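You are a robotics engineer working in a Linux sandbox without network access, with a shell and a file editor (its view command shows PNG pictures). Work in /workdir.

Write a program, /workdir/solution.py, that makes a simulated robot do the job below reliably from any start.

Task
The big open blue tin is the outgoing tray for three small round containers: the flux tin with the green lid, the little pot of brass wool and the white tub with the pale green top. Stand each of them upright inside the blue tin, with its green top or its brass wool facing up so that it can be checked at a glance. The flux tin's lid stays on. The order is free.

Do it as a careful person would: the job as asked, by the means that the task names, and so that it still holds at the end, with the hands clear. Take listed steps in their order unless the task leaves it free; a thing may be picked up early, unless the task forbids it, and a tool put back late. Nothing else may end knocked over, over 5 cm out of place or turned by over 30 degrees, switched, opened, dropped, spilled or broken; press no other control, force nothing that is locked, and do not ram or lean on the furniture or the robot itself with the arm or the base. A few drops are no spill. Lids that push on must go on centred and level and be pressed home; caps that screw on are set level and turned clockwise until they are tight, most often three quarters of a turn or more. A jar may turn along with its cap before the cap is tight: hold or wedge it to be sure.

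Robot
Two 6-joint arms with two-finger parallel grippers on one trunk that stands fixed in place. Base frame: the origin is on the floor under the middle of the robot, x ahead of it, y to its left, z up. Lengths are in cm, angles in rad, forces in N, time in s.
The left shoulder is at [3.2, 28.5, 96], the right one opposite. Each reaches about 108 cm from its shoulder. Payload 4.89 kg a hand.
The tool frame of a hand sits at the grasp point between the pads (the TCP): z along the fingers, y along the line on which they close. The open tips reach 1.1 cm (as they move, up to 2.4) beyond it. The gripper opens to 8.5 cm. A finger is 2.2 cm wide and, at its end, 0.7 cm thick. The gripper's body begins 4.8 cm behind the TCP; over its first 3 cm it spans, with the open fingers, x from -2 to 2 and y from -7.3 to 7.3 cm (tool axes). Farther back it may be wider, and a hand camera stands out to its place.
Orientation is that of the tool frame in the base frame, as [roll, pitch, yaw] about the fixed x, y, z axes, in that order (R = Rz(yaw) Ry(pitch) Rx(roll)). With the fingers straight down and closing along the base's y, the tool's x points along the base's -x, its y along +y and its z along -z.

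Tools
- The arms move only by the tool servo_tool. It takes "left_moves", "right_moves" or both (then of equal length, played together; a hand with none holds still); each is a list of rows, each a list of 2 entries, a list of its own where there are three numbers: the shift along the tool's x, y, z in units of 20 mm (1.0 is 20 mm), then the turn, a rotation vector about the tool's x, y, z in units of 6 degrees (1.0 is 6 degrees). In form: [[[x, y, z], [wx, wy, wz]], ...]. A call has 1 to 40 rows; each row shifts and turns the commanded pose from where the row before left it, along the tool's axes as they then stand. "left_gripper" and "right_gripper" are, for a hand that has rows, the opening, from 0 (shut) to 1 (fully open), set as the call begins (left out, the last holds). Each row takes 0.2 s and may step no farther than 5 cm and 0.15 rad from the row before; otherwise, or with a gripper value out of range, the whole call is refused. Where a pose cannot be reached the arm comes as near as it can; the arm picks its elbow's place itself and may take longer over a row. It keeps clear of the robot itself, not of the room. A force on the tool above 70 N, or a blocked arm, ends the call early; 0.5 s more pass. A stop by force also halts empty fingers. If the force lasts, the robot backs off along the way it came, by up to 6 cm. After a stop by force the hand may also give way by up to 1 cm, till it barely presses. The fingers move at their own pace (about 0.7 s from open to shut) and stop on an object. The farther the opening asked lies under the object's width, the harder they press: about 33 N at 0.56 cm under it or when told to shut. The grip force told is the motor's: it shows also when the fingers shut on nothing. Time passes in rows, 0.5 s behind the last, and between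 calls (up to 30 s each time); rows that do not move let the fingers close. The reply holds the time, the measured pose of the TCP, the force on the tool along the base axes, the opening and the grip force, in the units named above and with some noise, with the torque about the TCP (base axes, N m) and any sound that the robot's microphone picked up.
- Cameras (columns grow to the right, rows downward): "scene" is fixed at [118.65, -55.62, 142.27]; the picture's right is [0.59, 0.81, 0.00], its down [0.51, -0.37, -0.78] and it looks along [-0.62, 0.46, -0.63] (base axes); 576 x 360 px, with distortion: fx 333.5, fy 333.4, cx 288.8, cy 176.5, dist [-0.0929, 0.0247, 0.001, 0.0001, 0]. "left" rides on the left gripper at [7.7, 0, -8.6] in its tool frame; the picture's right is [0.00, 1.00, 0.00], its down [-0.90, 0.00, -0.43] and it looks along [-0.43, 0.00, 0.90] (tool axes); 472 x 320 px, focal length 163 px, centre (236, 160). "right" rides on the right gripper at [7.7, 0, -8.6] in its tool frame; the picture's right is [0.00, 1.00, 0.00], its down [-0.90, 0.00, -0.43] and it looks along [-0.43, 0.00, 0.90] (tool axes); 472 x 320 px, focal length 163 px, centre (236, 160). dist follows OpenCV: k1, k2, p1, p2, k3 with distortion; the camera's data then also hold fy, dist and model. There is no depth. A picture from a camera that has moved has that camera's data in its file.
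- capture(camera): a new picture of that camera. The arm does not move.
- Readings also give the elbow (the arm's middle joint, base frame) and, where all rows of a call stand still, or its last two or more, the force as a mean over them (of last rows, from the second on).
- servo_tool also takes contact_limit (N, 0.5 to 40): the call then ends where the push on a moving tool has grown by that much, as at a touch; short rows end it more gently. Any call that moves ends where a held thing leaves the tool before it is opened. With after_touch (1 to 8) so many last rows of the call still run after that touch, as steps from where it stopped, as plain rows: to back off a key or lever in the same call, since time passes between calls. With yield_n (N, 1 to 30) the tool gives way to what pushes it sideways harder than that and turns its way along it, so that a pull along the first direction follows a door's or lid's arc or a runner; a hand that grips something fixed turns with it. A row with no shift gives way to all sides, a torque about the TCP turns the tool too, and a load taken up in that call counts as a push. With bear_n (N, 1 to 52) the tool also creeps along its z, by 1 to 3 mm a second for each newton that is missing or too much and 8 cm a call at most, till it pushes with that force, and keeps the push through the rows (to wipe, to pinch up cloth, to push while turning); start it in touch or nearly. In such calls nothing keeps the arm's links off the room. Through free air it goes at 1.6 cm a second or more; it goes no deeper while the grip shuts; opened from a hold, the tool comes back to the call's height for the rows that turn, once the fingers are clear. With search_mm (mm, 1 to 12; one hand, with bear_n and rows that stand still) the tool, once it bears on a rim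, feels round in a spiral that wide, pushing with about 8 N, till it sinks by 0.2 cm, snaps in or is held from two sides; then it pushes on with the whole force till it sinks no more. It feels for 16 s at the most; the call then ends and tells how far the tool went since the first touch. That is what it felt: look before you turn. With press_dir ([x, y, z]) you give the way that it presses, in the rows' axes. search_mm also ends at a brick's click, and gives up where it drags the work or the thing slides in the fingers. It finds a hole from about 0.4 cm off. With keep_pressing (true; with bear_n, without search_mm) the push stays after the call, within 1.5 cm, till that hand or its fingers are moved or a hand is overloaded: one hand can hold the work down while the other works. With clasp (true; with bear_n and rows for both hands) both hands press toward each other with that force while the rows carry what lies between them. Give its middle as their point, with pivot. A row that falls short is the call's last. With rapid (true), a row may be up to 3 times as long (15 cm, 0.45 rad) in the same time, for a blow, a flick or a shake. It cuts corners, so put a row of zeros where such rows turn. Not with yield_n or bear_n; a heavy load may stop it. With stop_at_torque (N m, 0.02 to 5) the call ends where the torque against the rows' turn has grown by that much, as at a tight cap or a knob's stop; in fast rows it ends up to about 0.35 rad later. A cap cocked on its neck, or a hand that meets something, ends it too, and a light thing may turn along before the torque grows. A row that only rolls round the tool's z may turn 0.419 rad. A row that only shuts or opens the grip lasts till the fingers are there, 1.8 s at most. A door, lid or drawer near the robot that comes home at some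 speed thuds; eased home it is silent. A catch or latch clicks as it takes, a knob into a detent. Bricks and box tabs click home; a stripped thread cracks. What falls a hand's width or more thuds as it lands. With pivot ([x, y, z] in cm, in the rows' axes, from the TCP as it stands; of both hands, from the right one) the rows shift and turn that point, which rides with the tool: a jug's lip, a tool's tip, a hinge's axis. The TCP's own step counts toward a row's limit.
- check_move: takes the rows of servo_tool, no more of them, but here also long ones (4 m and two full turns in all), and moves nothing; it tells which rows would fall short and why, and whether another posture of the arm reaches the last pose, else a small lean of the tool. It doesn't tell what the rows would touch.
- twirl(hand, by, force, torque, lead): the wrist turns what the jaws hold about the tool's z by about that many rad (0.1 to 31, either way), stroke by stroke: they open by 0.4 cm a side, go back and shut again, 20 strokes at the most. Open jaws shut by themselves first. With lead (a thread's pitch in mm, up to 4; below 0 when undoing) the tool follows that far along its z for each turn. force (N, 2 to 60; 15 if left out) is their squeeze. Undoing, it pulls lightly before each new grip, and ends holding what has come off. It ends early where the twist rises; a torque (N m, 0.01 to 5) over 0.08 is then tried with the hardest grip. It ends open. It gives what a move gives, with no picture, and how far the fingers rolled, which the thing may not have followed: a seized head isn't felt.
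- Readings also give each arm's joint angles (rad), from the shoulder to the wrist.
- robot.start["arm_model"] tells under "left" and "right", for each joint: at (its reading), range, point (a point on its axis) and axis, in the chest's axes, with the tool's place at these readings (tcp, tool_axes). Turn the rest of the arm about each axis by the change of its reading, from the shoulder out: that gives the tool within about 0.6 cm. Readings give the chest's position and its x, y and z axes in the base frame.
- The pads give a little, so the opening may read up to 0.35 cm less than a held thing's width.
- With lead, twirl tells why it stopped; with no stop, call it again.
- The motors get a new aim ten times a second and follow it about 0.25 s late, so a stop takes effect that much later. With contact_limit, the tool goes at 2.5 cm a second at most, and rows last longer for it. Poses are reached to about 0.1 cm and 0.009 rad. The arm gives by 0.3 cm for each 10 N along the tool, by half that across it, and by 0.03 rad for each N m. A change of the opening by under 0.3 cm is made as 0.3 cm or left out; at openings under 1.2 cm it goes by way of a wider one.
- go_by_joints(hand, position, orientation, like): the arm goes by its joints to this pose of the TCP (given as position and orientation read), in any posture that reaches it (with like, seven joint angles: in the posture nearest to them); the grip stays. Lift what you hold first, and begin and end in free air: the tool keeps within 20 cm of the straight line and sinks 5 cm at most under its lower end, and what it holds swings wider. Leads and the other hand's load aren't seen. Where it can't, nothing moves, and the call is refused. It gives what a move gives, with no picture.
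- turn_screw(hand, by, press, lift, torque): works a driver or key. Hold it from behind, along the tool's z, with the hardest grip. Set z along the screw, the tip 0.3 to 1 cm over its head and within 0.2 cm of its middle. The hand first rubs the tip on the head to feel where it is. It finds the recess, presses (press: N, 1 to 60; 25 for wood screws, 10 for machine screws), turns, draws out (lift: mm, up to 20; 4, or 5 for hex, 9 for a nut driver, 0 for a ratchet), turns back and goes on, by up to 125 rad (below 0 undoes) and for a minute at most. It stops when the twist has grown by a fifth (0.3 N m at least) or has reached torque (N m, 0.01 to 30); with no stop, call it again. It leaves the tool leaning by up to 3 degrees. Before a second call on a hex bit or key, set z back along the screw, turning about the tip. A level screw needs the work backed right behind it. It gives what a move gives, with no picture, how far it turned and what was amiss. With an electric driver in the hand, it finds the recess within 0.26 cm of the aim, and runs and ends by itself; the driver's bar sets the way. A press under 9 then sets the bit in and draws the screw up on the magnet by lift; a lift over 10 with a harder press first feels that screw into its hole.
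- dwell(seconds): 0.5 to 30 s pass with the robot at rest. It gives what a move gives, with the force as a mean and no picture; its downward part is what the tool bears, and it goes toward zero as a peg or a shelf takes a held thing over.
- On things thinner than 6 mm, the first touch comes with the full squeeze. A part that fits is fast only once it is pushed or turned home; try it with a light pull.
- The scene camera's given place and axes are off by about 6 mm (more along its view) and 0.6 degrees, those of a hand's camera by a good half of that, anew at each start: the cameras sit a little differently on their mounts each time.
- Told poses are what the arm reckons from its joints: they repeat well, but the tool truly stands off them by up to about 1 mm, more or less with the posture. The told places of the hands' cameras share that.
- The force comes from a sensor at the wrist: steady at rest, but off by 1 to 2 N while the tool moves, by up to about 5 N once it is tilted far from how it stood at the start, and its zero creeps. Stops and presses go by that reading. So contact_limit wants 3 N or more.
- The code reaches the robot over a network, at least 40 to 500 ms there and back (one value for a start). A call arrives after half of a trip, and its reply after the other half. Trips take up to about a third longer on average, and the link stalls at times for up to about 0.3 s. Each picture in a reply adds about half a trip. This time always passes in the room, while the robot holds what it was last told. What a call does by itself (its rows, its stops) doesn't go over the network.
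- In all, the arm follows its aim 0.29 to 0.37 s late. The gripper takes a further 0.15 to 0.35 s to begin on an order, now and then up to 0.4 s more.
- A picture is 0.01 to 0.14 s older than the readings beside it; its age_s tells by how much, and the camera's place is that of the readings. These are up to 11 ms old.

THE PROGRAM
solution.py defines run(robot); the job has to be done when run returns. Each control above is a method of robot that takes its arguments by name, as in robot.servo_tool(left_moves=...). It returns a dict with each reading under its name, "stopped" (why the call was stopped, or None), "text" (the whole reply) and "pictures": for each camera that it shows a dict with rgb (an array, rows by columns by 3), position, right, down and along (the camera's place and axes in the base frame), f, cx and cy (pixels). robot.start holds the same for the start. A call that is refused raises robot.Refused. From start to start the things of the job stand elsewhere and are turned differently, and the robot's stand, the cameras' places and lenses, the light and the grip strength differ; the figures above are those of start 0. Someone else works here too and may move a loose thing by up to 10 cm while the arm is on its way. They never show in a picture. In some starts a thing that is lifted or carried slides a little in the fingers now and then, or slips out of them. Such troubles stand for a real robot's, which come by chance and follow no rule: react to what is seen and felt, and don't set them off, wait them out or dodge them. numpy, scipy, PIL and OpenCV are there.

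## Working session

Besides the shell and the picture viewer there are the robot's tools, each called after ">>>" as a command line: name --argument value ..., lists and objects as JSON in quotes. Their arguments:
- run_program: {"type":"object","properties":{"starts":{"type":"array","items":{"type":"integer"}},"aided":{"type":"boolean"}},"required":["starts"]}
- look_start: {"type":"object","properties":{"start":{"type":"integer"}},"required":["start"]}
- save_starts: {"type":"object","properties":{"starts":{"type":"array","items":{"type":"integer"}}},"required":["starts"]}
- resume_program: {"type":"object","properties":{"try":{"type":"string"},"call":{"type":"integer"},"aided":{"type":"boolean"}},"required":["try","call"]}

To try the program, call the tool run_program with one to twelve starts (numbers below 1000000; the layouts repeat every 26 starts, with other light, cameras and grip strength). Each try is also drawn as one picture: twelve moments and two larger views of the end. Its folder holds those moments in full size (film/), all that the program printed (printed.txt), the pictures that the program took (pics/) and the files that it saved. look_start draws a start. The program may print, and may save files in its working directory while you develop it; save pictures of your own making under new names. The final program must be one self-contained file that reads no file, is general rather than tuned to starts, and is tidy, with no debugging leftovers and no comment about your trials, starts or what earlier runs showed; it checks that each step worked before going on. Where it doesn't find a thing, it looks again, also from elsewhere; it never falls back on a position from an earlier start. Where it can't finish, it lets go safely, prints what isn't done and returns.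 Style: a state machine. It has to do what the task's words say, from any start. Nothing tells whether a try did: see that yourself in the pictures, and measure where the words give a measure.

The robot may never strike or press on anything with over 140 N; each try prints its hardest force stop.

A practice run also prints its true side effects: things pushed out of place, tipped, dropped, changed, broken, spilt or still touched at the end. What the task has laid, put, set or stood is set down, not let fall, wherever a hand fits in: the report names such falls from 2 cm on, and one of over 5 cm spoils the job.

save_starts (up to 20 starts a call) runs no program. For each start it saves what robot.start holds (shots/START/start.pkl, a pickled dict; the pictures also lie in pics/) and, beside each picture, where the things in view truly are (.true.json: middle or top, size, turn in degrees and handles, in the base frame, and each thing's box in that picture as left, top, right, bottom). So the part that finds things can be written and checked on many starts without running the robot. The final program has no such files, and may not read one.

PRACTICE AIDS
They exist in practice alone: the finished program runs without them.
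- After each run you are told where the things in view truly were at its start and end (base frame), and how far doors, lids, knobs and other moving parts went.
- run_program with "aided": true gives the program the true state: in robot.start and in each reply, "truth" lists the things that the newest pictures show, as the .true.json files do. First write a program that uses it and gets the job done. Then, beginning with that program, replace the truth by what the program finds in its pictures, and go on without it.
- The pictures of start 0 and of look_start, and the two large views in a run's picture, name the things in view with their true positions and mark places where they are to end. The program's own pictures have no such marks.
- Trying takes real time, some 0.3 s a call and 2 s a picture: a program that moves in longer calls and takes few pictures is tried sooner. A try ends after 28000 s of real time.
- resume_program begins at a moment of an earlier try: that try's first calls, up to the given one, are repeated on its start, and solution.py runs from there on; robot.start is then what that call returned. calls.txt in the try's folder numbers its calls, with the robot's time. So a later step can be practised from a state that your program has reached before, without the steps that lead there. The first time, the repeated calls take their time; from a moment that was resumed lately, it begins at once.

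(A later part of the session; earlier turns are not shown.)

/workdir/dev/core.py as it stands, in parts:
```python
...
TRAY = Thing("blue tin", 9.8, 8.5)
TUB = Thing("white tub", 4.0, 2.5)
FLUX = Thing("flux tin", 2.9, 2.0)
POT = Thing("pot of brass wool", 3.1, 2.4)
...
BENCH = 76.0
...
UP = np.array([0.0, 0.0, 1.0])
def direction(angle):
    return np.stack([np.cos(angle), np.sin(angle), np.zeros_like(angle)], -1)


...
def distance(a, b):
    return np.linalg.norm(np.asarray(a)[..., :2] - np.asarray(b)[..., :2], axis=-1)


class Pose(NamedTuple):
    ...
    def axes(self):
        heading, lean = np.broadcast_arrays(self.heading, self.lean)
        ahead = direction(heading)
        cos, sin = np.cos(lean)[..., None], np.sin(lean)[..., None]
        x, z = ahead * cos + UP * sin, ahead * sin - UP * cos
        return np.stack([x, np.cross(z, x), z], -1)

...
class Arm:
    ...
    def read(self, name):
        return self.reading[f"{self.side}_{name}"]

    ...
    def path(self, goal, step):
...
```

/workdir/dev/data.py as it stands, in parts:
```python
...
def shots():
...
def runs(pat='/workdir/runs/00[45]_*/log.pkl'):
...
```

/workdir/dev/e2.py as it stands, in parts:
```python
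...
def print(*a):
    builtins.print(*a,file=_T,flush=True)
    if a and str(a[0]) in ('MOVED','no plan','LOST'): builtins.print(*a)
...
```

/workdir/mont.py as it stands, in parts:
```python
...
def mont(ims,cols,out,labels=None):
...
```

```bash
cd /workdir; cat > dev/vis.py <<'E'


def ramp(value, low, high):
    return np.clip((value - low) / (high - low), 0, 1)


class Sighting(NamedTuple):
    xy: np.ndarray
    colour: float
    roundness: float


class View:
    def __init__(self, picture):
        self.picture = picture
        self.position = np.array(picture["position"], float)
        self.axes = np.array([picture["right"], picture["down"], picture["along"]], float)
        self.logs = np.log(picture["rgb"].astype(np.float32) + 10)

    def project(self, points):
        x, y, depth = np.moveaxis((points - self.position) @ self.axes.T, -1, 0)
        x, y = (np.clip(v / np.maximum(depth, 1e-3), -2, 2) for v in (x, y))
        k1, k2, p1, p2, k3 = self.picture.get("dist", np.zeros(5))
        r2 = x * x + y * y
        gain = 1 + r2 * (k1 + r2 * (k2 + r2 * k3))
        x, y = x * gain + 2 * p1 * x * y + p2 * (r2 + 2 * x * x), y * gain + p1 * (r2 + 2 * y * y) + 2 * p2 * x * y
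        f = self.picture["f"]
        return self.picture["cx"] + f * x - 0.5, self.picture["cy"] + self.picture.get("fy", f) * y - 0.5

    def sample(self, points):
        """Brightness, redness and blueness (all logarithms) at a 2-D array of points; NaN outside the picture."""
        u, v = (c.astype(np.float32) for c in self.project(points))
        red, green, blue = cv2.split(cv2.remap(self.logs, u, v, cv2.INTER_LINEAR, borderValue=(np.nan,) * 3))
        return np.stack([green, red - green, blue - green], -1)

    def pixel_size(self, point):
        return np.linalg.norm(point - self.position) / self.picture["f"]


def colour_match(thing, tones):
    light, red, blue = np.moveaxis(tones, -1, 0)
    green, warm = -(red + blue) / 2, red - blue
    if thing is TUB:
        match = ramp(green, 0.02, 0.10) * ramp(warm, -0.25, -0.08) * ramp(red, 0.08, 0.0) * ramp(light, 4.3, 4.8)
    elif thing is FLUX:
        match = ramp(green, 0.04, 0.14) * ramp(warm, 0.22, 0.05) * ramp(blue, 0.0, -0.1)
    elif thing is POT:
        match = ramp(blue, -0.2, -0.45) * ramp(red, -0.02, 0.08) * ramp(warm - 2.5 * red, -0.1, 0.1) * ramp(light, 5.3, 5.0)
    else:
        match = ramp(blue, 0.15, 0.4) * ramp(warm, -0.4, -0.7) * ramp(light, 5.1, 4.8)
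    return np.nan_to_num(match)


def ring_kernel(inner, outer, cell):
    size = int(outer / cell) + 1
    x, y = np.meshgrid(*[np.arange(-size, size + 1) * cell] * 2)
    radius = np.hypot(x, y)
    weight = ramp(radius, inner - cell / 2, inner + cell / 2) * ramp(radius, outer + cell / 2, outer - cell / 2)
    return (weight / weight.sum()).astype(np.float32), np.arctan2(y, x).astype(np.float32)


def correlate(image, kernel):
    return cv2.filter2D(image.astype(np.float32), -1, kernel, borderType=cv2.BORDER_CONSTANT)


def roundness_map(tones, radius, cell):
    smooth = cv2.GaussianBlur(tones * np.float32((1, 2, 2)), (5, 5), 0.8)
    dy, dx = (np.nan_to_num(d) for d in np.gradient(smooth, axis=(0, 1)))
    xx, yy, xy = (dx * dx).sum(-1), (dy * dy).sum(-1), (dx * dy).sum(-1)
    strength = xx + yy + 0.04 ** 2
    ring, angle = ring_kernel(radius - 0.05 - cell, radius - 0.05 + cell, cell)
    return (correlate((xx - yy) / strength, ring * np.cos(2 * angle))
            + correlate(2 * xy / strength, ring * np.sin(2 * angle)))


def plan_grid(centre, half, z, cell):
    steps = np.arange(-int(half / cell), int(half / cell) + 1) * cell
    x, y = np.meshgrid(centre[0] + steps, centre[1] + steps)
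    return np.stack([x, y, np.full_like(x, z)], -1)


def maps(view, thing, near, within, foot=BENCH):
    top = foot + thing.height
    cell = float(np.clip(view.pixel_size(np.append(near, top)), 0.1, 0.3)) if within < 20 else 0.3
    grid = plan_grid(near, within + thing.radius + 2, top, cell)
    tones = view.sample(grid)
    roundness = roundness_map(tones, thing.radius, cell)
    if thing is TRAY:
        wall = colour_match(thing, view.sample(grid - 3.0 * UP))
        colour = 2.5 * correlate(wall, ring_kernel(thing.radius - 0.5, thing.radius + 0.5, cell)[0])
        inside = colour
        around = 2 * correlate(colour_match(thing, tones), ring_kernel(-1, thing.radius - 1, cell)[0])
    else:
        match = colour_match(thing, cv2.GaussianBlur(tones, (0, 0), 0.15 / cell))
        inside = correlate(match, ring_kernel(-1, thing.radius - 0.5, cell)[0])
        around = correlate(match, ring_kernel(thing.radius + 0.3, thing.radius + 1.5, cell)[0])
    return grid, inside, around, roundness
E
cat > /tmp/c.py <<'E'
import sys; sys.path[:0]=['/workdir/dev','/workdir']
from data import *
exec(open('/workdir/dev/core.py').read()+open('/workdir/dev/vis.py').read())
np.set_printoptions(precision=2,suppress=True,linewidth=200)
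TH={'tub':TUB,'flux':FLUX,'pot':POT,'tray':TRAY}
for cams in (('scene',),('left','right')):
  for k,th in TH.items():
    out=[]
    for d in shots():
        if d['cam'] not in cams: continue
        v=View(d['pic']); g,i,a,r=maps(v,th,np.array([70,-5.]),58)
        s=(i-a)+r
        near=distance(g,d['true'][k][0])<4
        t=np.unravel_index(np.argmax(np.where(near,s,-9)),s.shape); f=np.unravel_index(np.argmax(np.where(distance(g,d['true'][k][0])<6,-9,s)),s.shape)
        out.append((d['run']+d['cam'][0],s[t],i[t],a[t],r[t],distance(g[t],d['true'][k][0]),s[f],i[f],a[f],r[f],*g[f][:2]))
    A=np.array([o[1:] for o in out])
    print(cams,k,'true s',np.percentile(A[:,0],[0,5,25,50,75]),'err',np.percentile(A[A[:,0]>.9,4],[50,100]) if (A[:,0]>.9).any() else '','false',np.percentile(A[:,5],[50,90,100]))
    if len(cams)==1:
        for j in np.argsort(A[:,0]-A[:,5])[:3]: print('   ',out[j][0],A[j])
    else:
        for j in np.argsort(-A[:,5])[:3]: print('   ',out[j][0],A[j])
E
time python3 /tmp/c.py
```

```text
('scene',) tub true s [1.21 1.8  1.92 1.95 1.96] err [0.78 2.5 ] false [1.15 1.27 1.35]
    s31s [  1.21   0.41   0.09   0.89   1.3    1.25   0.66   0.     0.59  94.   -12.5 ]
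    s2s [ 1.76  0.8   0.    0.95  0.67  1.27  0.72  0.    0.55 92.8  -7.1 ]
    s12s [  1.94   1.     0.02   0.96   0.22   1.35   0.8    0.     0.55  90.1  -16.4 ]
('scene',) flux true s [0.8  1.58 1.89 1.94 1.95] err [0.81 2.47] false [0.89 1.08 1.82]
    s18s [ 0.8   0.82  0.31  0.29  3.89  1.82  1.    0.11  0.93 90.4  -8.3 ]
    s24s [  1.57   0.64   0.01   0.94   1.39   1.08   1.     0.42   0.5   94.   -33.5 ]
    s12s [  1.86   0.99   0.06   0.93   0.1    1.28   0.86   0.02   0.44 131.2   -8.  ]
('scene',) pot true s [1.21 1.46 1.65 1.7  1.74] err [1.14 3.94] false [0.97 1.01 1.22]
    s22s [  1.21   0.64   0.     0.57   0.14   0.96   0.     0.     0.96  86.5  -13.7 ]
    s24s [  1.31   0.78   0.     0.53   1.26   0.94   0.     0.     0.94  94.9  -11.9 ]
    s1s [  1.46   0.88   0.01   0.6    3.94   0.97  -0.     0.     0.97  90.7  -19.1 ]
('scene',) tray true s [0.8  0.87 1.21 1.4  1.58] err [1.   2.47] false [0.56 0.69 0.85]
    s6s [  0.8    0.     0.     0.8    1.24   0.71   0.     0.     0.71  10.6  -41.9 ]
    s32s [  0.8    0.    -0.     0.8    2.01   0.56  -0.     0.     0.56  75.4  -11.9 ]
    s2s [ 0.96  0.09  0.    0.87  0.78  0.58  0.    0.04  0.62 75.1  -4.4 ]
('left', 'right') tub true s [0.14 0.28 0.85 1.39 1.79] err [0.63 2.06] false [0.84 1.16 1.38]
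    s31l [  1.4    0.86   0.08   0.61   0.63   1.38   0.63   0.     0.75  92.8  -11.9 ]
    s27r [  1.75   0.94   0.07   0.89   0.2    1.35   0.67   0.01   0.69  88.6  -16.1 ]
    s3r [  0.9    0.34   0.01   0.57   3.7    1.3    0.78   0.06   0.58  91.3  -12.8 ]
('left', 'right') flux true s [0.13 0.23 0.32 1.34 1.79] err [0.67 3.89] false [0.86 1.01 1.18]
    s6l [  1.73   1.     0.11   0.84   1.17   1.18   0.9    0.29   0.56  84.4  -25.1 ]
    s32r [  0.91   0.68   0.01   0.24   0.45   1.16   0.81   0.19   0.53  82.3  -25.4 ]
    s21l [ 1.5   1.    0.14  0.64  1.1   1.14  0.86  0.24  0.52 82.6  -9.8 ]
('left', 'right') pot true s [0.   0.   0.02 1.41 1.59] err [0.41 1.32] false [0.94 1.31 1.65]
    s37l [  1.52   0.76   0.     0.76   0.28   1.65   0.99   0.06   0.73 115.6  -54.2 ]
    s4l [  1.63   0.86   0.     0.77   0.32   1.63   0.97   0.05   0.71 107.5  -60.2 ]
    s33l [  1.72   0.9    0.     0.82   0.32   1.61   1.     0.18   0.78 113.8  -51.8 ]
('left', 'right') tray true s [0.75 0.84 1.1  1.32 1.47] err [0.44 1.14] false [0.51 0.59 0.7 ]
    s8l [  0.84   0.25  -0.     0.59   0.54   0.7    0.37   0.05   0.38  83.2  -19.4 ]
    s34l [  0.75   0.19   0.     0.56   0.54   0.66   0.66   0.16   0.15  85.   -31.4 ]
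    s29l [  1.05   0.53   0.     0.52   0.14   0.62   0.72   0.21   0.11  77.8  -20.  ]
real	0m27.376s
user	0m26.688s
sys	0m1.500s
```

```bash
cd /workdir; cat > /tmp/c.py <<'E'
import sys; sys.path[:0]=['/workdir/dev','/workdir']
from data import *
exec(open('/workdir/dev/core.py').read()+open('/workdir/dev/vis.py').read())
np.set_printoptions(precision=2,suppress=True,linewidth=200)
W=[];Y=[]
for d in shots():
    v=View(d['pic']); c=d['true']['tray'][0]
    if d['cam']=='scene':
        a=np.arctan2(*(v.position[:2]-c)[::-1])+np.linspace(-.8,.8,20)
        P=np.append(c,0)+direction(a)*9.8+UP*np.array([79.5,80.5,81.5])[:,None,None]
        W.append(np.nanmedian(v.sample(P),(0,1)))
        if d['run'] in('s6','s32','s2'): print(d['run'],W[-1])
    if d['run']+d['cam'][0] in ('s37l','s4l','s33l'):
        xy={'s37':(115.6,-54.2),'s4':(107.5,-60.2),'s33':(113.8,-51.8)}[d['run']]
        print('yellow',np.nanmedian(v.sample(plan_grid(xy,1.5,78.4,.3)),(0,1)))
print(np.percentile(W,[0,10,50,90,100],axis=0))
E
time python3 /tmp/c.py
```

```text
s2 [ 4.49 -0.02  0.16]
yellow [ 4.66  0.35 -1.29]
s6 [4.73 0.01 0.14]
s32 [ 5.09 -0.02  0.06]
yellow [ 4.61  0.3  -1.22]
yellow [ 4.78  0.34 -1.22]
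[[ 3.84 -0.44 -0.04]
 [ 4.08 -0.37  0.29]
 [ 4.28 -0.25  0.46]
 [ 4.5  -0.11  0.53]
 [ 5.09  0.13  0.56]]
real	0m0.422s
user	0m0.518s
sys	0m0.103s
```

```bash
cd /workdir; cat > /tmp/c.py <<'E'
import sys; sys.path[:0]=['/workdir/dev','/workdir']
from data import *; from mont import *
exec(open('/workdir/dev/core.py').read()+open('/workdir/dev/vis.py').read())
T=[]
for d in shots():
    v=View(d['pic']); c=d['true']['tray'][0]
    if d['cam']=='scene' and d['run'] in('s6','s32','s2','s0','s19','s31','s13','s35'):
        u,w=v.project(np.append(c,82)); u,w=int(u),int(w)
        im=d['pic']['rgb'][w-55:w+55,u-55:u+55]
        T.append(cv2.resize(im[...,::-1],None,fx=2,fy=2))
        t=np.log(im+10.); 
        a=np.arctan2(*(v.position[:2]-c)[::-1])+np.linspace(-.8,.8,20)
        P=np.append(c,0)+direction(a)*9.8+UP*np.arange(75,86,1.)[:,None,None]
        print(d['run'],np.nanmedian(v.sample(P),1)[:,2].round(2),np.nanmedian(v.sample(P),1)[:,1].round(2))
mont(T,8,'/workdir/v/a.png')
E
time python3 /tmp/c.py
```

```text
s0 [-0.02  0.33  0.5   0.5   0.51  0.53  0.52  0.53  0.52  0.17 -0.05] [ 0.17 -0.08 -0.35 -0.38 -0.4  -0.41 -0.4  -0.39 -0.37 -0.06  0.05]
s2 [-0.09 -0.04  0.16  0.23  0.26  0.21  0.13  0.14  0.2   0.14  0.02] [ 0.18  0.15  0.03 -0.05 -0.06 -0.04 -0.01 -0.02 -0.02  0.    0.  ]
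s6 [ 0.26  0.28  0.28  0.26  0.23  0.18  0.13  0.05 -0.01 -0.03 -0.03] [-0.03 -0.05 -0.03 -0.04 -0.03 -0.01  0.01  0.02  0.    0.    0.  ]
s13 [0.04 0.08 0.22 0.39 0.44 0.44 0.43 0.41 0.38 0.32 0.15] [ 0.09  0.07 -0.02 -0.18 -0.23 -0.23 -0.22 -0.21 -0.19 -0.15 -0.07]
s19 [ 0.1   0.4   0.51  0.49  0.43  0.45  0.49  0.49  0.47  0.08 -0.  ] [ 0.14 -0.15 -0.28 -0.31 -0.2  -0.18 -0.3  -0.3  -0.26 -0.02  0.  ]
s31 [-0.09 -0.08  0.09  0.28  0.31  0.31  0.3   0.29  0.26  0.2   0.05] [ 0.12  0.11  0.04 -0.1  -0.12 -0.12 -0.11 -0.11 -0.1  -0.07 -0.02]
s32 [0.23 0.22 0.2  0.17 0.14 0.08 0.04 0.01 0.01 0.01 0.  ] [-0.09 -0.07 -0.07 -0.05 -0.04 -0.03 -0.02 -0.02 -0.02 -0.02 -0.02]
s35 [0.05 0.42 0.53 0.51 0.53 0.54 0.55 0.55 0.54 0.31 0.03] [ 0.14 -0.14 -0.34 -0.35 -0.35 -0.36 -0.37 -0.37 -0.37 -0.16 -0.01]
real	0m0.401s
user	0m0.509s
sys	0m0.095s
```

View /workdir/v/a.png

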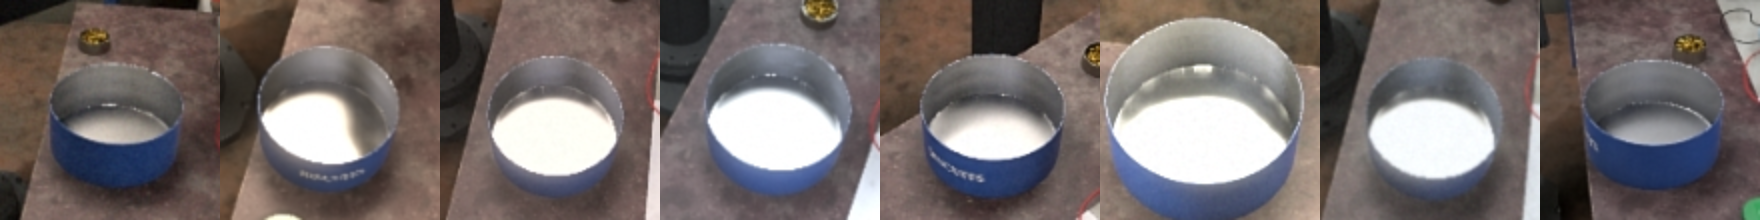

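```bash
cd /workdir; python3 - <<'E'
s=open('dev/vis.py').read()
s=s[:s.index('def maps(')]
s=s.replace("""        match = ramp(blue, -0.2, -0.45) * ramp(red, -0.02, 0.08) * ramp(warm - 2.5 * red, -0.1, 0.1) * ramp(light, 5.3, 5.0)
""","""        match = (ramp(blue, -0.2, -0.45) * ramp(blue, -1.25, -1.0) * ramp(red, -0.02, 0.08)
                 * ramp(warm - 2.5 * red, -0.1, 0.1) * ramp(light, 5.3, 5.0))
""")
s=s.replace("ramp(blue, 0.15, 0.4) * ramp(warm, -0.4, -0.7) * ramp(light, 5.1, 4.8)","ramp(blue, 0.08, 0.25) * ramp(warm, -0.12, -0.3)")
s=s.replace("""    xy: np.ndarray
    colour: float
    roundness: float
""","""    xy: np.ndarray
    foot: float
    colour: float
    outline: float
""")
s+='''def fit_circle(view, centre, radius):
    """Fit a level circle to the edge near a guess: its centre, its radius and the share of it that shows."""
    pixel = view.pixel_size(centre)
    angles = np.arange(96) * 2 * np.pi / 96
    terms = np.column_stack([np.cos(angles), np.sin(angles), np.ones_like(angles)])
    for window in (max(0.1 * radius, 2.5 * pixel), 2 * pixel):
        offsets = np.arange(-window - pixel, window + pixel, pixel / 4)
        tones = view.sample(centre + direction(angles)[:, None] * (radius + offsets)[:, None])
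        tones = cv2.GaussianBlur(tones * np.float32((1, 2, 2)), (9, 1), 2)
        edge = np.nan_to_num(np.linalg.norm(np.gradient(tones, axis=1), axis=-1))[:, 4:-4] * 4
        peak = edge.argmax(1)
        found = offsets[4:-4][peak]
        clear = (edge.max(1) > 0.04) & (peak > 0) & (peak < edge.shape[1] - 1)
        fit = np.zeros(3)
        for scale in (2.0, 1.0, 1.0, 0.5, 0.5):
            weight = clear / (1 + ((found - terms @ fit) / (scale * pixel)) ** 2) ** 2
            fit = np.linalg.solve((terms.T * weight) @ terms + np.diag([0.1, 0.1, 0.5]), (terms.T * weight) @ found)
        centre, radius = centre + (fit[0], fit[1], 0), radius + fit[2]
    return centre, radius, np.mean(clear & (abs(found - terms @ fit) < max(0.8 * pixel, 0.1)))


def find(view, thing, near, within, foot=BENCH):
    top = foot + thing.height
    cell = float(np.clip(view.pixel_size(np.append(near, top)), 0.1, 0.3)) if within < 20 else 0.3
    grid = plan_grid(near, within + thing.radius + 2, top, cell)
    tones = view.sample(grid)
    roundness = roundness_map(tones, thing.radius, cell)
    if thing is TRAY:
        wall = colour_match(thing, view.sample(grid - 3.0 * UP))
        colour = correlate(wall, ring_kernel(thing.radius - 0.5, thing.radius + 0.5, cell)[0])
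        colour -= correlate(colour_match(thing, tones), ring_kernel(-1, thing.radius - 1, cell)[0])
    else:
        match = colour_match(thing, cv2.GaussianBlur(tones, (0, 0), 0.15 / cell))
        colour = correlate(match, ring_kernel(-1, thing.radius - 0.5, cell)[0])
        colour -= 0.7 * correlate(match, ring_kernel(thing.radius + 0.3, thing.radius + 1.5, cell)[0])
    score = np.where(distance(grid, near) <= within, roundness * (0.3 + np.maximum(colour, 0)), -1)
    best = np.unravel_index(score.argmax(), score.shape)
    centre, radius, outline = fit_circle(view, grid[best], thing.radius)
    if DEBUG is not None: DEBUG[:] = radius, roundness[best]
    true_centre = view.position + (centre - view.position) * thing.radius / radius
    return Sighting(centre[:2], true_centre[2] - thing.height, float(colour[best]), float(outline))
DEBUG=[0,0]
'''
open('dev/vis.py','w').write(s)
E
cat > /tmp/c.py <<'E'
import sys; sys.path[:0]=['/workdir/dev','/workdir']
from data import *
exec(open('/workdir/dev/core.py').read()+open('/workdir/dev/vis.py').read())
np.set_printoptions(precision=2,suppress=True,linewidth=200)
TH={'tub':TUB,'flux':FLUX,'pot':POT,'tray':TRAY}
S={};C={}
for d in runs():
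    if d['cam']=='scene': continue
    w=d['tag'].split(); v=View(d['pic']); own={'tub':'tub','flux':'flux','brass':'pot'}.get(w[0])
    todo=[]
    if own and w[1] in('hover','ready','after','gripped','lifted'): todo.append((own,w[1]))
    if own and w[1] in('tray','after'): todo.append(('tray',w[1]+(' tub' if own=='tub' else '')))
    if d['tag']=='end': todo=[(k,'end') for k in TH]
    for k,tag in todo:
        xy,z,tilt=d['true'][k]
        if tilt>5: continue
        if tag=='ready' and distance(xy,d['frame'][0])>5.2: continue
        s=find(v,TH[k],xy+(1.3,-.7),3 if tag in('gripped','lifted') else 11,z)
        e=np.append(s.xy-xy,0); R=d['frame'][1]; ex=np.cross(R[:,1],-UP)
        row=[e@ex,e@R[:,1],DEBUG[0],s.colour,s.outline,DEBUG[1]]
        S.setdefault((k,tag),[]).append(row)
        if np.linalg.norm(e)>1: print('BAD',d['run'],d['tag'],k,np.array(row))
        if tag in('ready','hover','tray','tray tub'): C.setdefault((d['run'],d['cam']),[]).append(f"{k[:2]}{tag[0]} {row[0]:.2f},{row[1]:.2f},r{row[2]:.2f}")
for k,v in sorted(S.items()):
    v=np.array(v); print(f'{str(k):24s}',len(v),'sd',v[:,:3].std(0),'mean',v[:,:3].mean(0),'colour',np.percentile(v[:,3],[0,10,50]),'outl',np.percentile(v[:,4],[0,10,50]),'round',np.percentile(v[:,5],[0,10,50]))
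for k,v in C.items():
    if k[1]=='right': print(k[0],' | '.join(v[:7]))
E
time python3 /tmp/c.py
```

```text
('flux', 'after')        9 sd [0.14 0.18 0.04] mean [-0.1   0.01  2.85] colour [0.8  0.8  0.91] outl [0.86 0.88 0.98] round [0.84 0.86 0.94]
('flux', 'end')          10 sd [0.22 0.33 0.07] mean [0.06 0.06 2.86] colour [0.89 0.9  0.97] outl [0.79 0.85 0.98] round [0.89 0.91 0.93]
('flux', 'gripped')      15 sd [0.11 0.13 0.07] mean [ 0.13 -0.01  2.83] colour [0.91 0.92 0.93] outl [0.75 0.82 0.84] round [0.85 0.87 0.93]
('flux', 'hover')        15 sd [0.12 0.17 0.04] mean [0.03 0.01 2.9 ] colour [1. 1. 1.] outl [1. 1. 1.] round [0.96 0.97 0.97]
('flux', 'lifted')       15 sd [0.12 0.14 0.07] mean [ 0.14 -0.01  2.81] colour [0.91 0.93 0.95] outl [0.81 0.83 0.92] round [0.79 0.83 0.91]
('flux', 'ready')        15 sd [0.14 0.13 0.07] mean [ 0.04 -0.01  2.83] colour [0.96 1.   1.  ] outl [0.92 0.94 1.  ] round [0.92 0.96 0.98]
('pot', 'after')         10 sd [0.27 0.32 0.07] mean [-0.14  0.04  2.89] colour [0.59 0.65 0.76] outl [0.43 0.46 0.53] round [0.46 0.48 0.67]
('pot', 'end')           11 sd [0.27 0.41 0.07] mean [0.29 0.26 2.89] colour [0.55 0.61 0.73] outl [0.45 0.51 0.58] round [0.53 0.63 0.67]
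('pot', 'gripped')       15 sd [0.2  0.22 0.06] mean [-0.02  0.04  2.98] colour [0.56 0.73 0.77] outl [0.46 0.52 0.72] round [0.41 0.46 0.61]
('pot', 'hover')         16 sd [0.18 0.27 0.13] mean [0.   0.05 2.93] colour [0.47 0.6  0.68] outl [0.39 0.44 0.61] round [0.51 0.61 0.8 ]
('pot', 'lifted')        15 sd [0.19 0.31 0.07] mean [-0.   -0.    2.97] colour [0.55 0.59 0.78] outl [0.15 0.36 0.59] round [0.42 0.42 0.54]
('pot', 'ready')         15 sd [0.27 0.34 0.07] mean [-0.07  0.11  2.98] colour [0.58 0.68 0.74] outl [0.19 0.38 0.82] round [0.35 0.38 0.67]
('tray', 'after')        20 sd [0.15 0.25 0.14] mean [-0.01  0.03  9.76] colour [-0. -0. -0.] outl [0.4  0.5  0.78] round [0.37 0.38 0.81]
('tray', 'after tub')    12 sd [0.14 0.17 0.12] mean [-0.   -0.03  9.82] colour [-0. -0.  0.] outl [0.41 0.55 0.81] round [0.29 0.45 0.77]
('tray', 'end')          12 sd [0.23 0.27 0.16] mean [0.04 0.08 9.7 ] colour [-0. -0.  0.] outl [0.52 0.55 0.71] round [0.45 0.53 0.75]
('tray', 'tray')         27 sd [0.2  0.19 0.13] mean [ 0.09 -0.01  9.8 ] colour [-0. -0. -0.] outl [0.31 0.36 0.68] round [0.35 0.39 0.58]
('tray', 'tray tub')     10 sd [0.15 0.17 0.16] mean [ 0.01 -0.05  9.8 ] colour [-0.01 -0.   -0.  ] outl [0.55 0.62 0.72] round [0.4  0.51 0.55]
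('tub', 'after')         12 sd [0.15 0.17 0.09] mean [ 0.08 -0.01  4.  ] colour [0.86 0.87 0.92] outl [0.56 0.62 0.75] round [0.86 0.89 0.93]
('tub', 'end')           12 sd [0.26 0.3  0.04] mean [0.01 0.17 3.95] colour [0.49 0.53 0.91] outl [0.59 0.69 0.78] round [0.59 0.7  0.91]
('tub', 'gripped')       14 sd [0.14 0.14 0.08] mean [ 0.06 -0.03  3.99] colour [0.77 0.79 0.94] outl [0.74 0.77 0.85] round [0.75 0.83 0.9 ]
('tub', 'hover')         19 sd [0.12 0.18 0.05] mean [ 0.03 -0.02  4.07] colour [0.56 0.71 1.  ] outl [0.99 1.   1.  ] round [0.91 0.94 0.96]
('tub', 'lifted')        14 sd [0.14 0.14 0.08] mean [ 0.07 -0.01  3.99] colour [0.82 0.85 0.94] outl [0.79 0.84 0.92] round [0.78 0.84 0.92]
('tub', 'ready')         17 sd [0.15 0.16 0.07] mean [0.01 0.03 4.02] colour [0.61 0.73 0.88] outl [0.61 0.74 0.91] round [0.63 0.82 0.94]
004_start0 tuh 0.06,0.12,r4.13 | tur -0.02,0.16,r4.11 | flh 0.10,0.06,r2.94 | flr 0.11,0.05,r2.91
004_start11 tuh 0.02,0.09,r4.03 | tur -0.05,0.01,r4.01 | flh -0.02,0.10,r2.88 | flr -0.10,0.01,r2.79
005_start1 tuh -0.14,-0.30,r4.03 | tur 0.01,-0.11,r3.92 | tuh -0.08,-0.20,r4.01 | tur -0.17,-0.17,r3.90 | trt -0.22,-0.29,r9.58 | flh -0.21,-0.27,r2.84 | flr -0.22,-0.23,r2.74
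005_start15 tuh 0.13,0.16,r3.99 | tur 0.20,0.16,r3.92 | trt 0.04,0.08,r9.61 | flh 0.05,0.13,r2.85 | flr 0.11,0.13,r2.75 | trt 0.14,0.04,r9.63
005_start17 tuh -0.03,-0.16,r4.05 | tur -0.17,-0.03,r3.98 | tuh -0.09,-0.20,r4.04 | tur -0.17,-0.08,r3.97 | trt -0.02,-0.16,r9.82 | flh -0.04,-0.16,r2.90 | flr -0.08,-0.12,r2.82
005_start2 tuh -0.02,-0.02,r4.07 | tur 0.05,-0.11,r4.01 | trt 0.03,-0.06,r9.73 | flh 0.03,-0.02,r2.89 | flr 0.07,-0.11,r2.80 | trt -0.04,-0.01,r9.74
005_start21 tuh 0.25,0.02,r4.12 | tur 0.31,-0.06,r4.06 | tuh 0.26,-0.01,r4.11 | tur 0.23,0.07,r4.09 | trt 0.23,0.02,r9.97 | flh 0.13,-0.03,r2.93 | flr 0.20,-0.01,r2.90
005_start22 tuh -0.06,-0.10,r4.06 | tuh -0.15,-0.12,r4.04 | tur -0.15,-0.04,r4.00 | tuh -0.15,-0.10,r4.04 | tur -0.17,-0.03,r3.99 | trt -0.26,-0.18,r9.74 | flh -0.23,-0.16,r2.89
005_start24 tuh 0.05,-0.12,r4.09 | tuh -0.00,-0.15,r4.06 | tur 0.02,-0.09,r4.04 | trt -0.01,-0.12,r9.88 | flh 0.02,-0.06,r2.92 | flr 0.08,-0.09,r2.86 | trt 0.22,-0.15,r9.89
005_start4 tuh 0.13,0.26,r4.15 | tur -0.05,0.42,r4.03 | tuh 0.13,0.32,r4.14 | tur 0.05,0.36,r4.15 | trt 0.21,0.27,r10.11 | flh 0.14,0.34,r2.95 | flr 0.20,0.29,r2.95
005_start7 tuh 0.10,0.27,r4.11 | tur 0.16,0.15,r4.16 | trt 0.01,0.16,r9.88 | flh 0.03,0.24,r2.93 | flr 0.06,0.12,r2.89 | trt 0.10,0.06,r9.95 | trt 0.11,0.05,r9.93
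005_start9 tuh 0.09,-0.20,r4.01 | tur 0.10,-0.12,r3.96 | trt 0.11,-0.22,r9.67 | flh 0.08,-0.21,r2.87 | flr 0.08,-0.15,r2.77 | trt 0.00,-0.28,r9.69
real	0m9.679s
user	0m9.293s
sys	0m0.780s
```

```bash
cd /workdir; python3 - <<'E'
s=open('dev/vis.py').read()
a=s.index('def fit_circle'); b=s.index('def find')
s=s[:a]+'''def fit_circle(view, centre, radius):
    """Fit a level circle to the edge near a guess: its centre, its radius and the share of it that shows."""
    pixel = view.pixel_size(centre)
    angles = np.arange(240) * 2 * np.pi / 240
    terms = np.column_stack([np.cos(angles), np.sin(angles), np.ones_like(angles)])
    for window in (max(0.1 * radius, 2.5 * pixel), 2.5 * pixel, 2.5 * pixel):
        offsets = np.arange(-window - 2 * pixel, window + 2 * pixel, pixel / 4)
        tones = view.sample(centre + direction(angles)[:, None] * (radius + offsets)[:, None])
        tones = gaussian_filter(tones * (1, 2, 2), (3, 1, 0), mode=("wrap", "nearest", "nearest"))
        edge = np.nan_to_num(np.linalg.norm(np.gradient(tones, axis=1), axis=-1)) * 4
        edge = gaussian_filter(edge, (0, 3))[:, 8:-8]
        peak = edge.argmax(1)
        found = offsets[8:-8][peak]
        clear = (edge.max(1) > 0.03) & (peak > 0) & (peak < edge.shape[1] - 1)
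        fit = np.zeros(3)
        for scale in (3.0, 2.0, 1.5, 1.0, 1.0):
            weight = clear / (1 + ((found - terms @ fit) / (scale * pixel)) ** 2) ** 2
            fit = np.linalg.solve((terms.T * weight) @ terms + np.eye(3), (terms.T * weight) @ found)
        centre, radius = centre + (fit[0], fit[1], 0), radius + fit[2]
    return centre, radius, np.mean(clear & (abs(found - terms @ fit) < max(0.8 * pixel, 0.12)))


def pad_offset(view, xyz, axes, opening):
    """How far along the tool's y the two pads appear from where the camera's given place would show them."""
    shift, along = np.meshgrid(np.arange(-1.0, 1.0, 0.02), np.linspace(-1.2, 0.7, 20))
    offsets = []
    for side in (-1, 1):
        points = np.stack([np.full_like(shift, -1.1), side * (opening / 2 + shift), along], -1)
        light = np.median(view.sample(xyz + points @ axes.T)[..., 0], 0)
        darkening = -gaussian_filter(light, 2, order=1)
        offsets.append(side * shift[0, darkening.argmax()])
        DEBUG.append(darkening.max())
    return offsets


'''+s[b:]
s=s.replace("def ramp(","from scipy.ndimage import gaussian_filter\ndef ramp(",1)
open('dev/vis.py','w').write(s)
E
python3 /tmp/c.py | head -21; cat > /tmp/p.py <<'E'
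import sys; sys.path[:0]=['/workdir/dev','/workdir']
from data import *
exec(open('/workdir/dev/core.py').read()+open('/workdir/dev/vis.py').read())
np.set_printoptions(precision=2,suppress=True,linewidth=200)
TH={'tub':TUB,'flux':FLUX,'pot':POT,'tray':TRAY}
C={}
for d in runs():
    w=d['tag'].split()
    if d['cam']=='scene' or len(w)<2 or w[1] not in('hover','ready'): continue
    v=View(d['pic']); k={'tub':'tub','flux':'flux','brass':'pot'}[w[0]]
    xy,z,tilt=d['true'][k]; s=find(v,TH[k],xy,3,z); e=np.append(s.xy-xy,0)@d['frame'][1][:,1]
    o=pad_offset(v,*d['frame'],d['width'])
    C.setdefault((d['run'],d['cam']),[]).append((np.mean(o),(o[1]-o[0])/2,min(DEBUG[-2:]),e if w[1]=='ready' and s.outline>.7 else np.nan))
for k,v in C.items():
    v=np.array(v); print(k,'pad',v[:6,0],'half',v[:4,1],'str',v[:,2].min().round(3),'err',v[1:6:2,3])
E
python3 /tmp/p.py
```

```text
('flux', 'after')        9 sd [0.14 0.18 0.04] mean [-0.09  0.01  2.84] colour [0.8  0.8  0.91] outl [1. 1. 1.] round [0.84 0.86 0.94]
('flux', 'end')          10 sd [0.22 0.33 0.08] mean [0.05 0.06 2.84] colour [0.89 0.9  0.97] outl [0.91 0.99 1.  ] round [0.89 0.91 0.93]
('flux', 'gripped')      15 sd [0.11 0.13 0.07] mean [ 0.13 -0.    2.82] colour [0.91 0.92 0.93] outl [0.89 0.9  0.98] round [0.85 0.87 0.93]
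('flux', 'hover')        15 sd [0.12 0.16 0.04] mean [0.03 0.   2.88] colour [1. 1. 1.] outl [1. 1. 1.] round [0.96 0.97 0.97]
('flux', 'lifted')       15 sd [0.12 0.14 0.07] mean [ 0.15 -0.01  2.8 ] colour [0.91 0.93 0.95] outl [0.98 0.99 1.  ] round [0.79 0.83 0.91]
('flux', 'ready')        15 sd [0.14 0.13 0.07] mean [ 0.04 -0.01  2.83] colour [0.96 1.   1.  ] outl [1. 1. 1.] round [0.92 0.96 0.98]
('pot', 'after')         10 sd [0.29 0.35 0.11] mean [-0.16  0.03  2.85] colour [0.59 0.65 0.76] outl [0.37 0.4  0.47] round [0.46 0.48 0.67]
('pot', 'end')           11 sd [0.31 0.36 0.13] mean [0.22 0.16 2.77] colour [0.55 0.61 0.73] outl [0.44 0.47 0.55] round [0.53 0.63 0.67]
('pot', 'gripped')       15 sd [0.21 0.23 0.1 ] mean [-0.02  0.03  2.93] colour [0.56 0.73 0.77] outl [0.32 0.41 0.57] round [0.41 0.46 0.61]
('pot', 'hover')         16 sd [0.23 0.27 0.18] mean [-0.03  0.07  2.86] colour [0.47 0.6  0.68] outl [0.27 0.43 0.62] round [0.51 0.61 0.8 ]
('pot', 'lifted')        15 sd [0.18 0.27 0.12] mean [-0.01 -0.1   2.95] colour [0.55 0.59 0.78] outl [0.22 0.33 0.51] round [0.42 0.42 0.54]
('pot', 'ready')         15 sd [0.22 0.33 0.11] mean [-0.03  0.09  2.92] colour [0.58 0.68 0.74] outl [0.17 0.31 0.37] round [0.35 0.38 0.67]
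('tray', 'after')        20 sd [0.14 0.26 0.17] mean [-0.01  0.02  9.76] colour [-0. -0. -0.] outl [0.46 0.57 0.82] round [0.37 0.38 0.81]
('tray', 'after tub')    12 sd [0.15 0.16 0.15] mean [ 0.01 -0.03  9.79] colour [-0. -0.  0.] outl [0.44 0.6  0.89] round [0.29 0.45 0.77]
('tray', 'end')          12 sd [0.21 0.28 0.2 ] mean [0.02 0.08 9.7 ] colour [-0. -0.  0.] outl [0.6  0.6  0.83] round [0.45 0.53 0.75]
('tray', 'tray')         27 sd [0.2  0.21 0.16] mean [ 0.1  -0.02  9.78] colour [-0. -0. -0.] outl [0.31 0.36 0.79] round [0.35 0.39 0.58]
('tray', 'tray tub')     10 sd [0.14 0.17 0.16] mean [ 0.02 -0.05  9.79] colour [-0.01 -0.   -0.  ] outl [0.58 0.7  0.79] round [0.4  0.51 0.55]
('tub', 'after')         12 sd [0.14 0.19 0.07] mean [ 0.08 -0.02  3.96] colour [0.86 0.87 0.92] outl [0.61 0.71 0.86] round [0.86 0.89 0.93]
('tub', 'end')           12 sd [0.24 0.3  0.06] mean [0.03 0.16 3.94] colour [0.49 0.53 0.91] outl [0.68 0.72 0.88] round [0.59 0.7  0.91]
('tub', 'gripped')       14 sd [0.15 0.14 0.08] mean [ 0.08 -0.03  3.98] colour [0.77 0.79 0.94] outl [0.69 0.75 0.86] round [0.75 0.83 0.9 ]
('tub', 'hover')         19 sd [0.12 0.18 0.05] mean [ 0.02 -0.01  4.05] colour [0.56 0.71 1.  ] outl [1. 1. 1.] round [0.91 0.94 0.96]
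('004_start0', 'right') pad [0.07 0.05 0.06 0.09] half [0.11 0.11 0.12 0.13] str 0.064 err [0.1  0.05]
('004_start0', 'left') pad [ 0.42 -0.16] half [-0.14 -0.7 ] str 0.034 err [nan]
('004_start11', 'right') pad [0.13 0.11 0.14 0.11] half [-0.09 -0.11 -0.1  -0.09] str 0.101 err [0.01 0.01]
('004_start11', 'left') pad [-0.3  -0.3  -0.31 -0.33] half [-0.1  -0.12 -0.11 -0.13] str 0.015 err [nan nan]
('005_start1', 'right') pad [-0.22 -0.21 -0.21 -0.22 -0.17 -0.22] half [-0.08 -0.09 -0.09 -0.12] str 0.026 err [-0.11 -0.17 -0.23]
('005_start1', 'left') pad [0.16 0.15 0.15 0.14 0.17 0.12] half [0.1  0.09 0.11 0.12] str 0.039 err [nan nan nan]
('005_start15', 'right') pad [0.17 0.14 0.09 0.08] half [0.03 0.04 0.01 0.02] str 0.086 err [0.21 0.12]
('005_start15', 'left') pad [ 0.02 -0.03] half [0.12 0.13] str 0.041 err [nan]
('005_start17', 'right') pad [-0.09 -0.44 -0.09 -0.37 -0.08 -0.1 ] half [-0.01 -0.38 -0.05 -0.31] str 0.017 err [-0.08 -0.1  -0.12]
('005_start17', 'left') pad [0.44 0.47] half [0.02 0.01] str 0.088 err [0.42]
('005_start2', 'right') pad [-0.12 -0.1  -0.14 -0.17] half [0.06 0.02 0.04 0.03] str 0.056 err [-0.11 -0.11]
('005_start2', 'left') pad [-0.04 -0.07] half [0.24 0.21] str 0.032 err [-0.01]
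('005_start21', 'right') pad [-0.03  0.   -0.03 -0.03 -0.03 -0.04] half [0.19 0.2  0.19 0.19] str 0.073 err [-0.11 -0.   -0.01]
('005_start21', 'left') pad [-0.16 -0.2 ] half [0.04 0.04] str 0.031 err [nan]
('005_start22', 'right') pad [ 0.01 -0.02  0.02 -0.18  0.   -0.44] half [-0.05 -0.08 -0.08 -0.22] str 0.008 err [  nan -0.04 -0.03]
('005_start22', 'left') pad [ 0.03 -0.31] half [ 0.07 -0.29] str 0.024 err [nan]
('005_start24', 'right') pad [-0.08 -0.36 -0.12 -0.52 -0.09 -0.09] half [ 0.12 -0.14  0.14 -0.28] str 0.011 err [  nan -0.11 -0.09]
('005_start24', 'left') pad [-0.09 -0.07 -0.05 -0.03 -0.02 -0.06] half [-0.01  0.03  0.05  0.03] str 0.092 err [-0.04  0.02   nan]
('005_start4', 'right') pad [ 0.31  0.29  0.29 -0.34  0.3   0.27] half [ 0.17  0.15  0.17 -0.42] str 0.015 err [ nan 0.38 0.28]
('005_start4', 'left') pad [0.06 0.03] half [-0.04 -0.03] str 0.037 err [0.11]
('005_start7', 'right') pad [0.22 0.14 0.21 0.15 0.25 0.22] half [0.16 0.16 0.15 0.17] str 0.125 err [0.15 0.12 0.2 ]
('005_start7', 'left') pad [0.19 0.16 0.06 0.15] half [ 0.01  0.02 -0.08  0.01] str 0.019 err [ nan 0.23]
('005_start9', 'right') pad [-0.28 -0.24 -0.22 -0.25] half [0.04 0.02 0.04 0.01] str 0.094 err [-0.18 -0.14]
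('005_start9', 'left') pad [-0.43 -0.47] half [-0.09 -0.09] str 0.042 err [nan]
```

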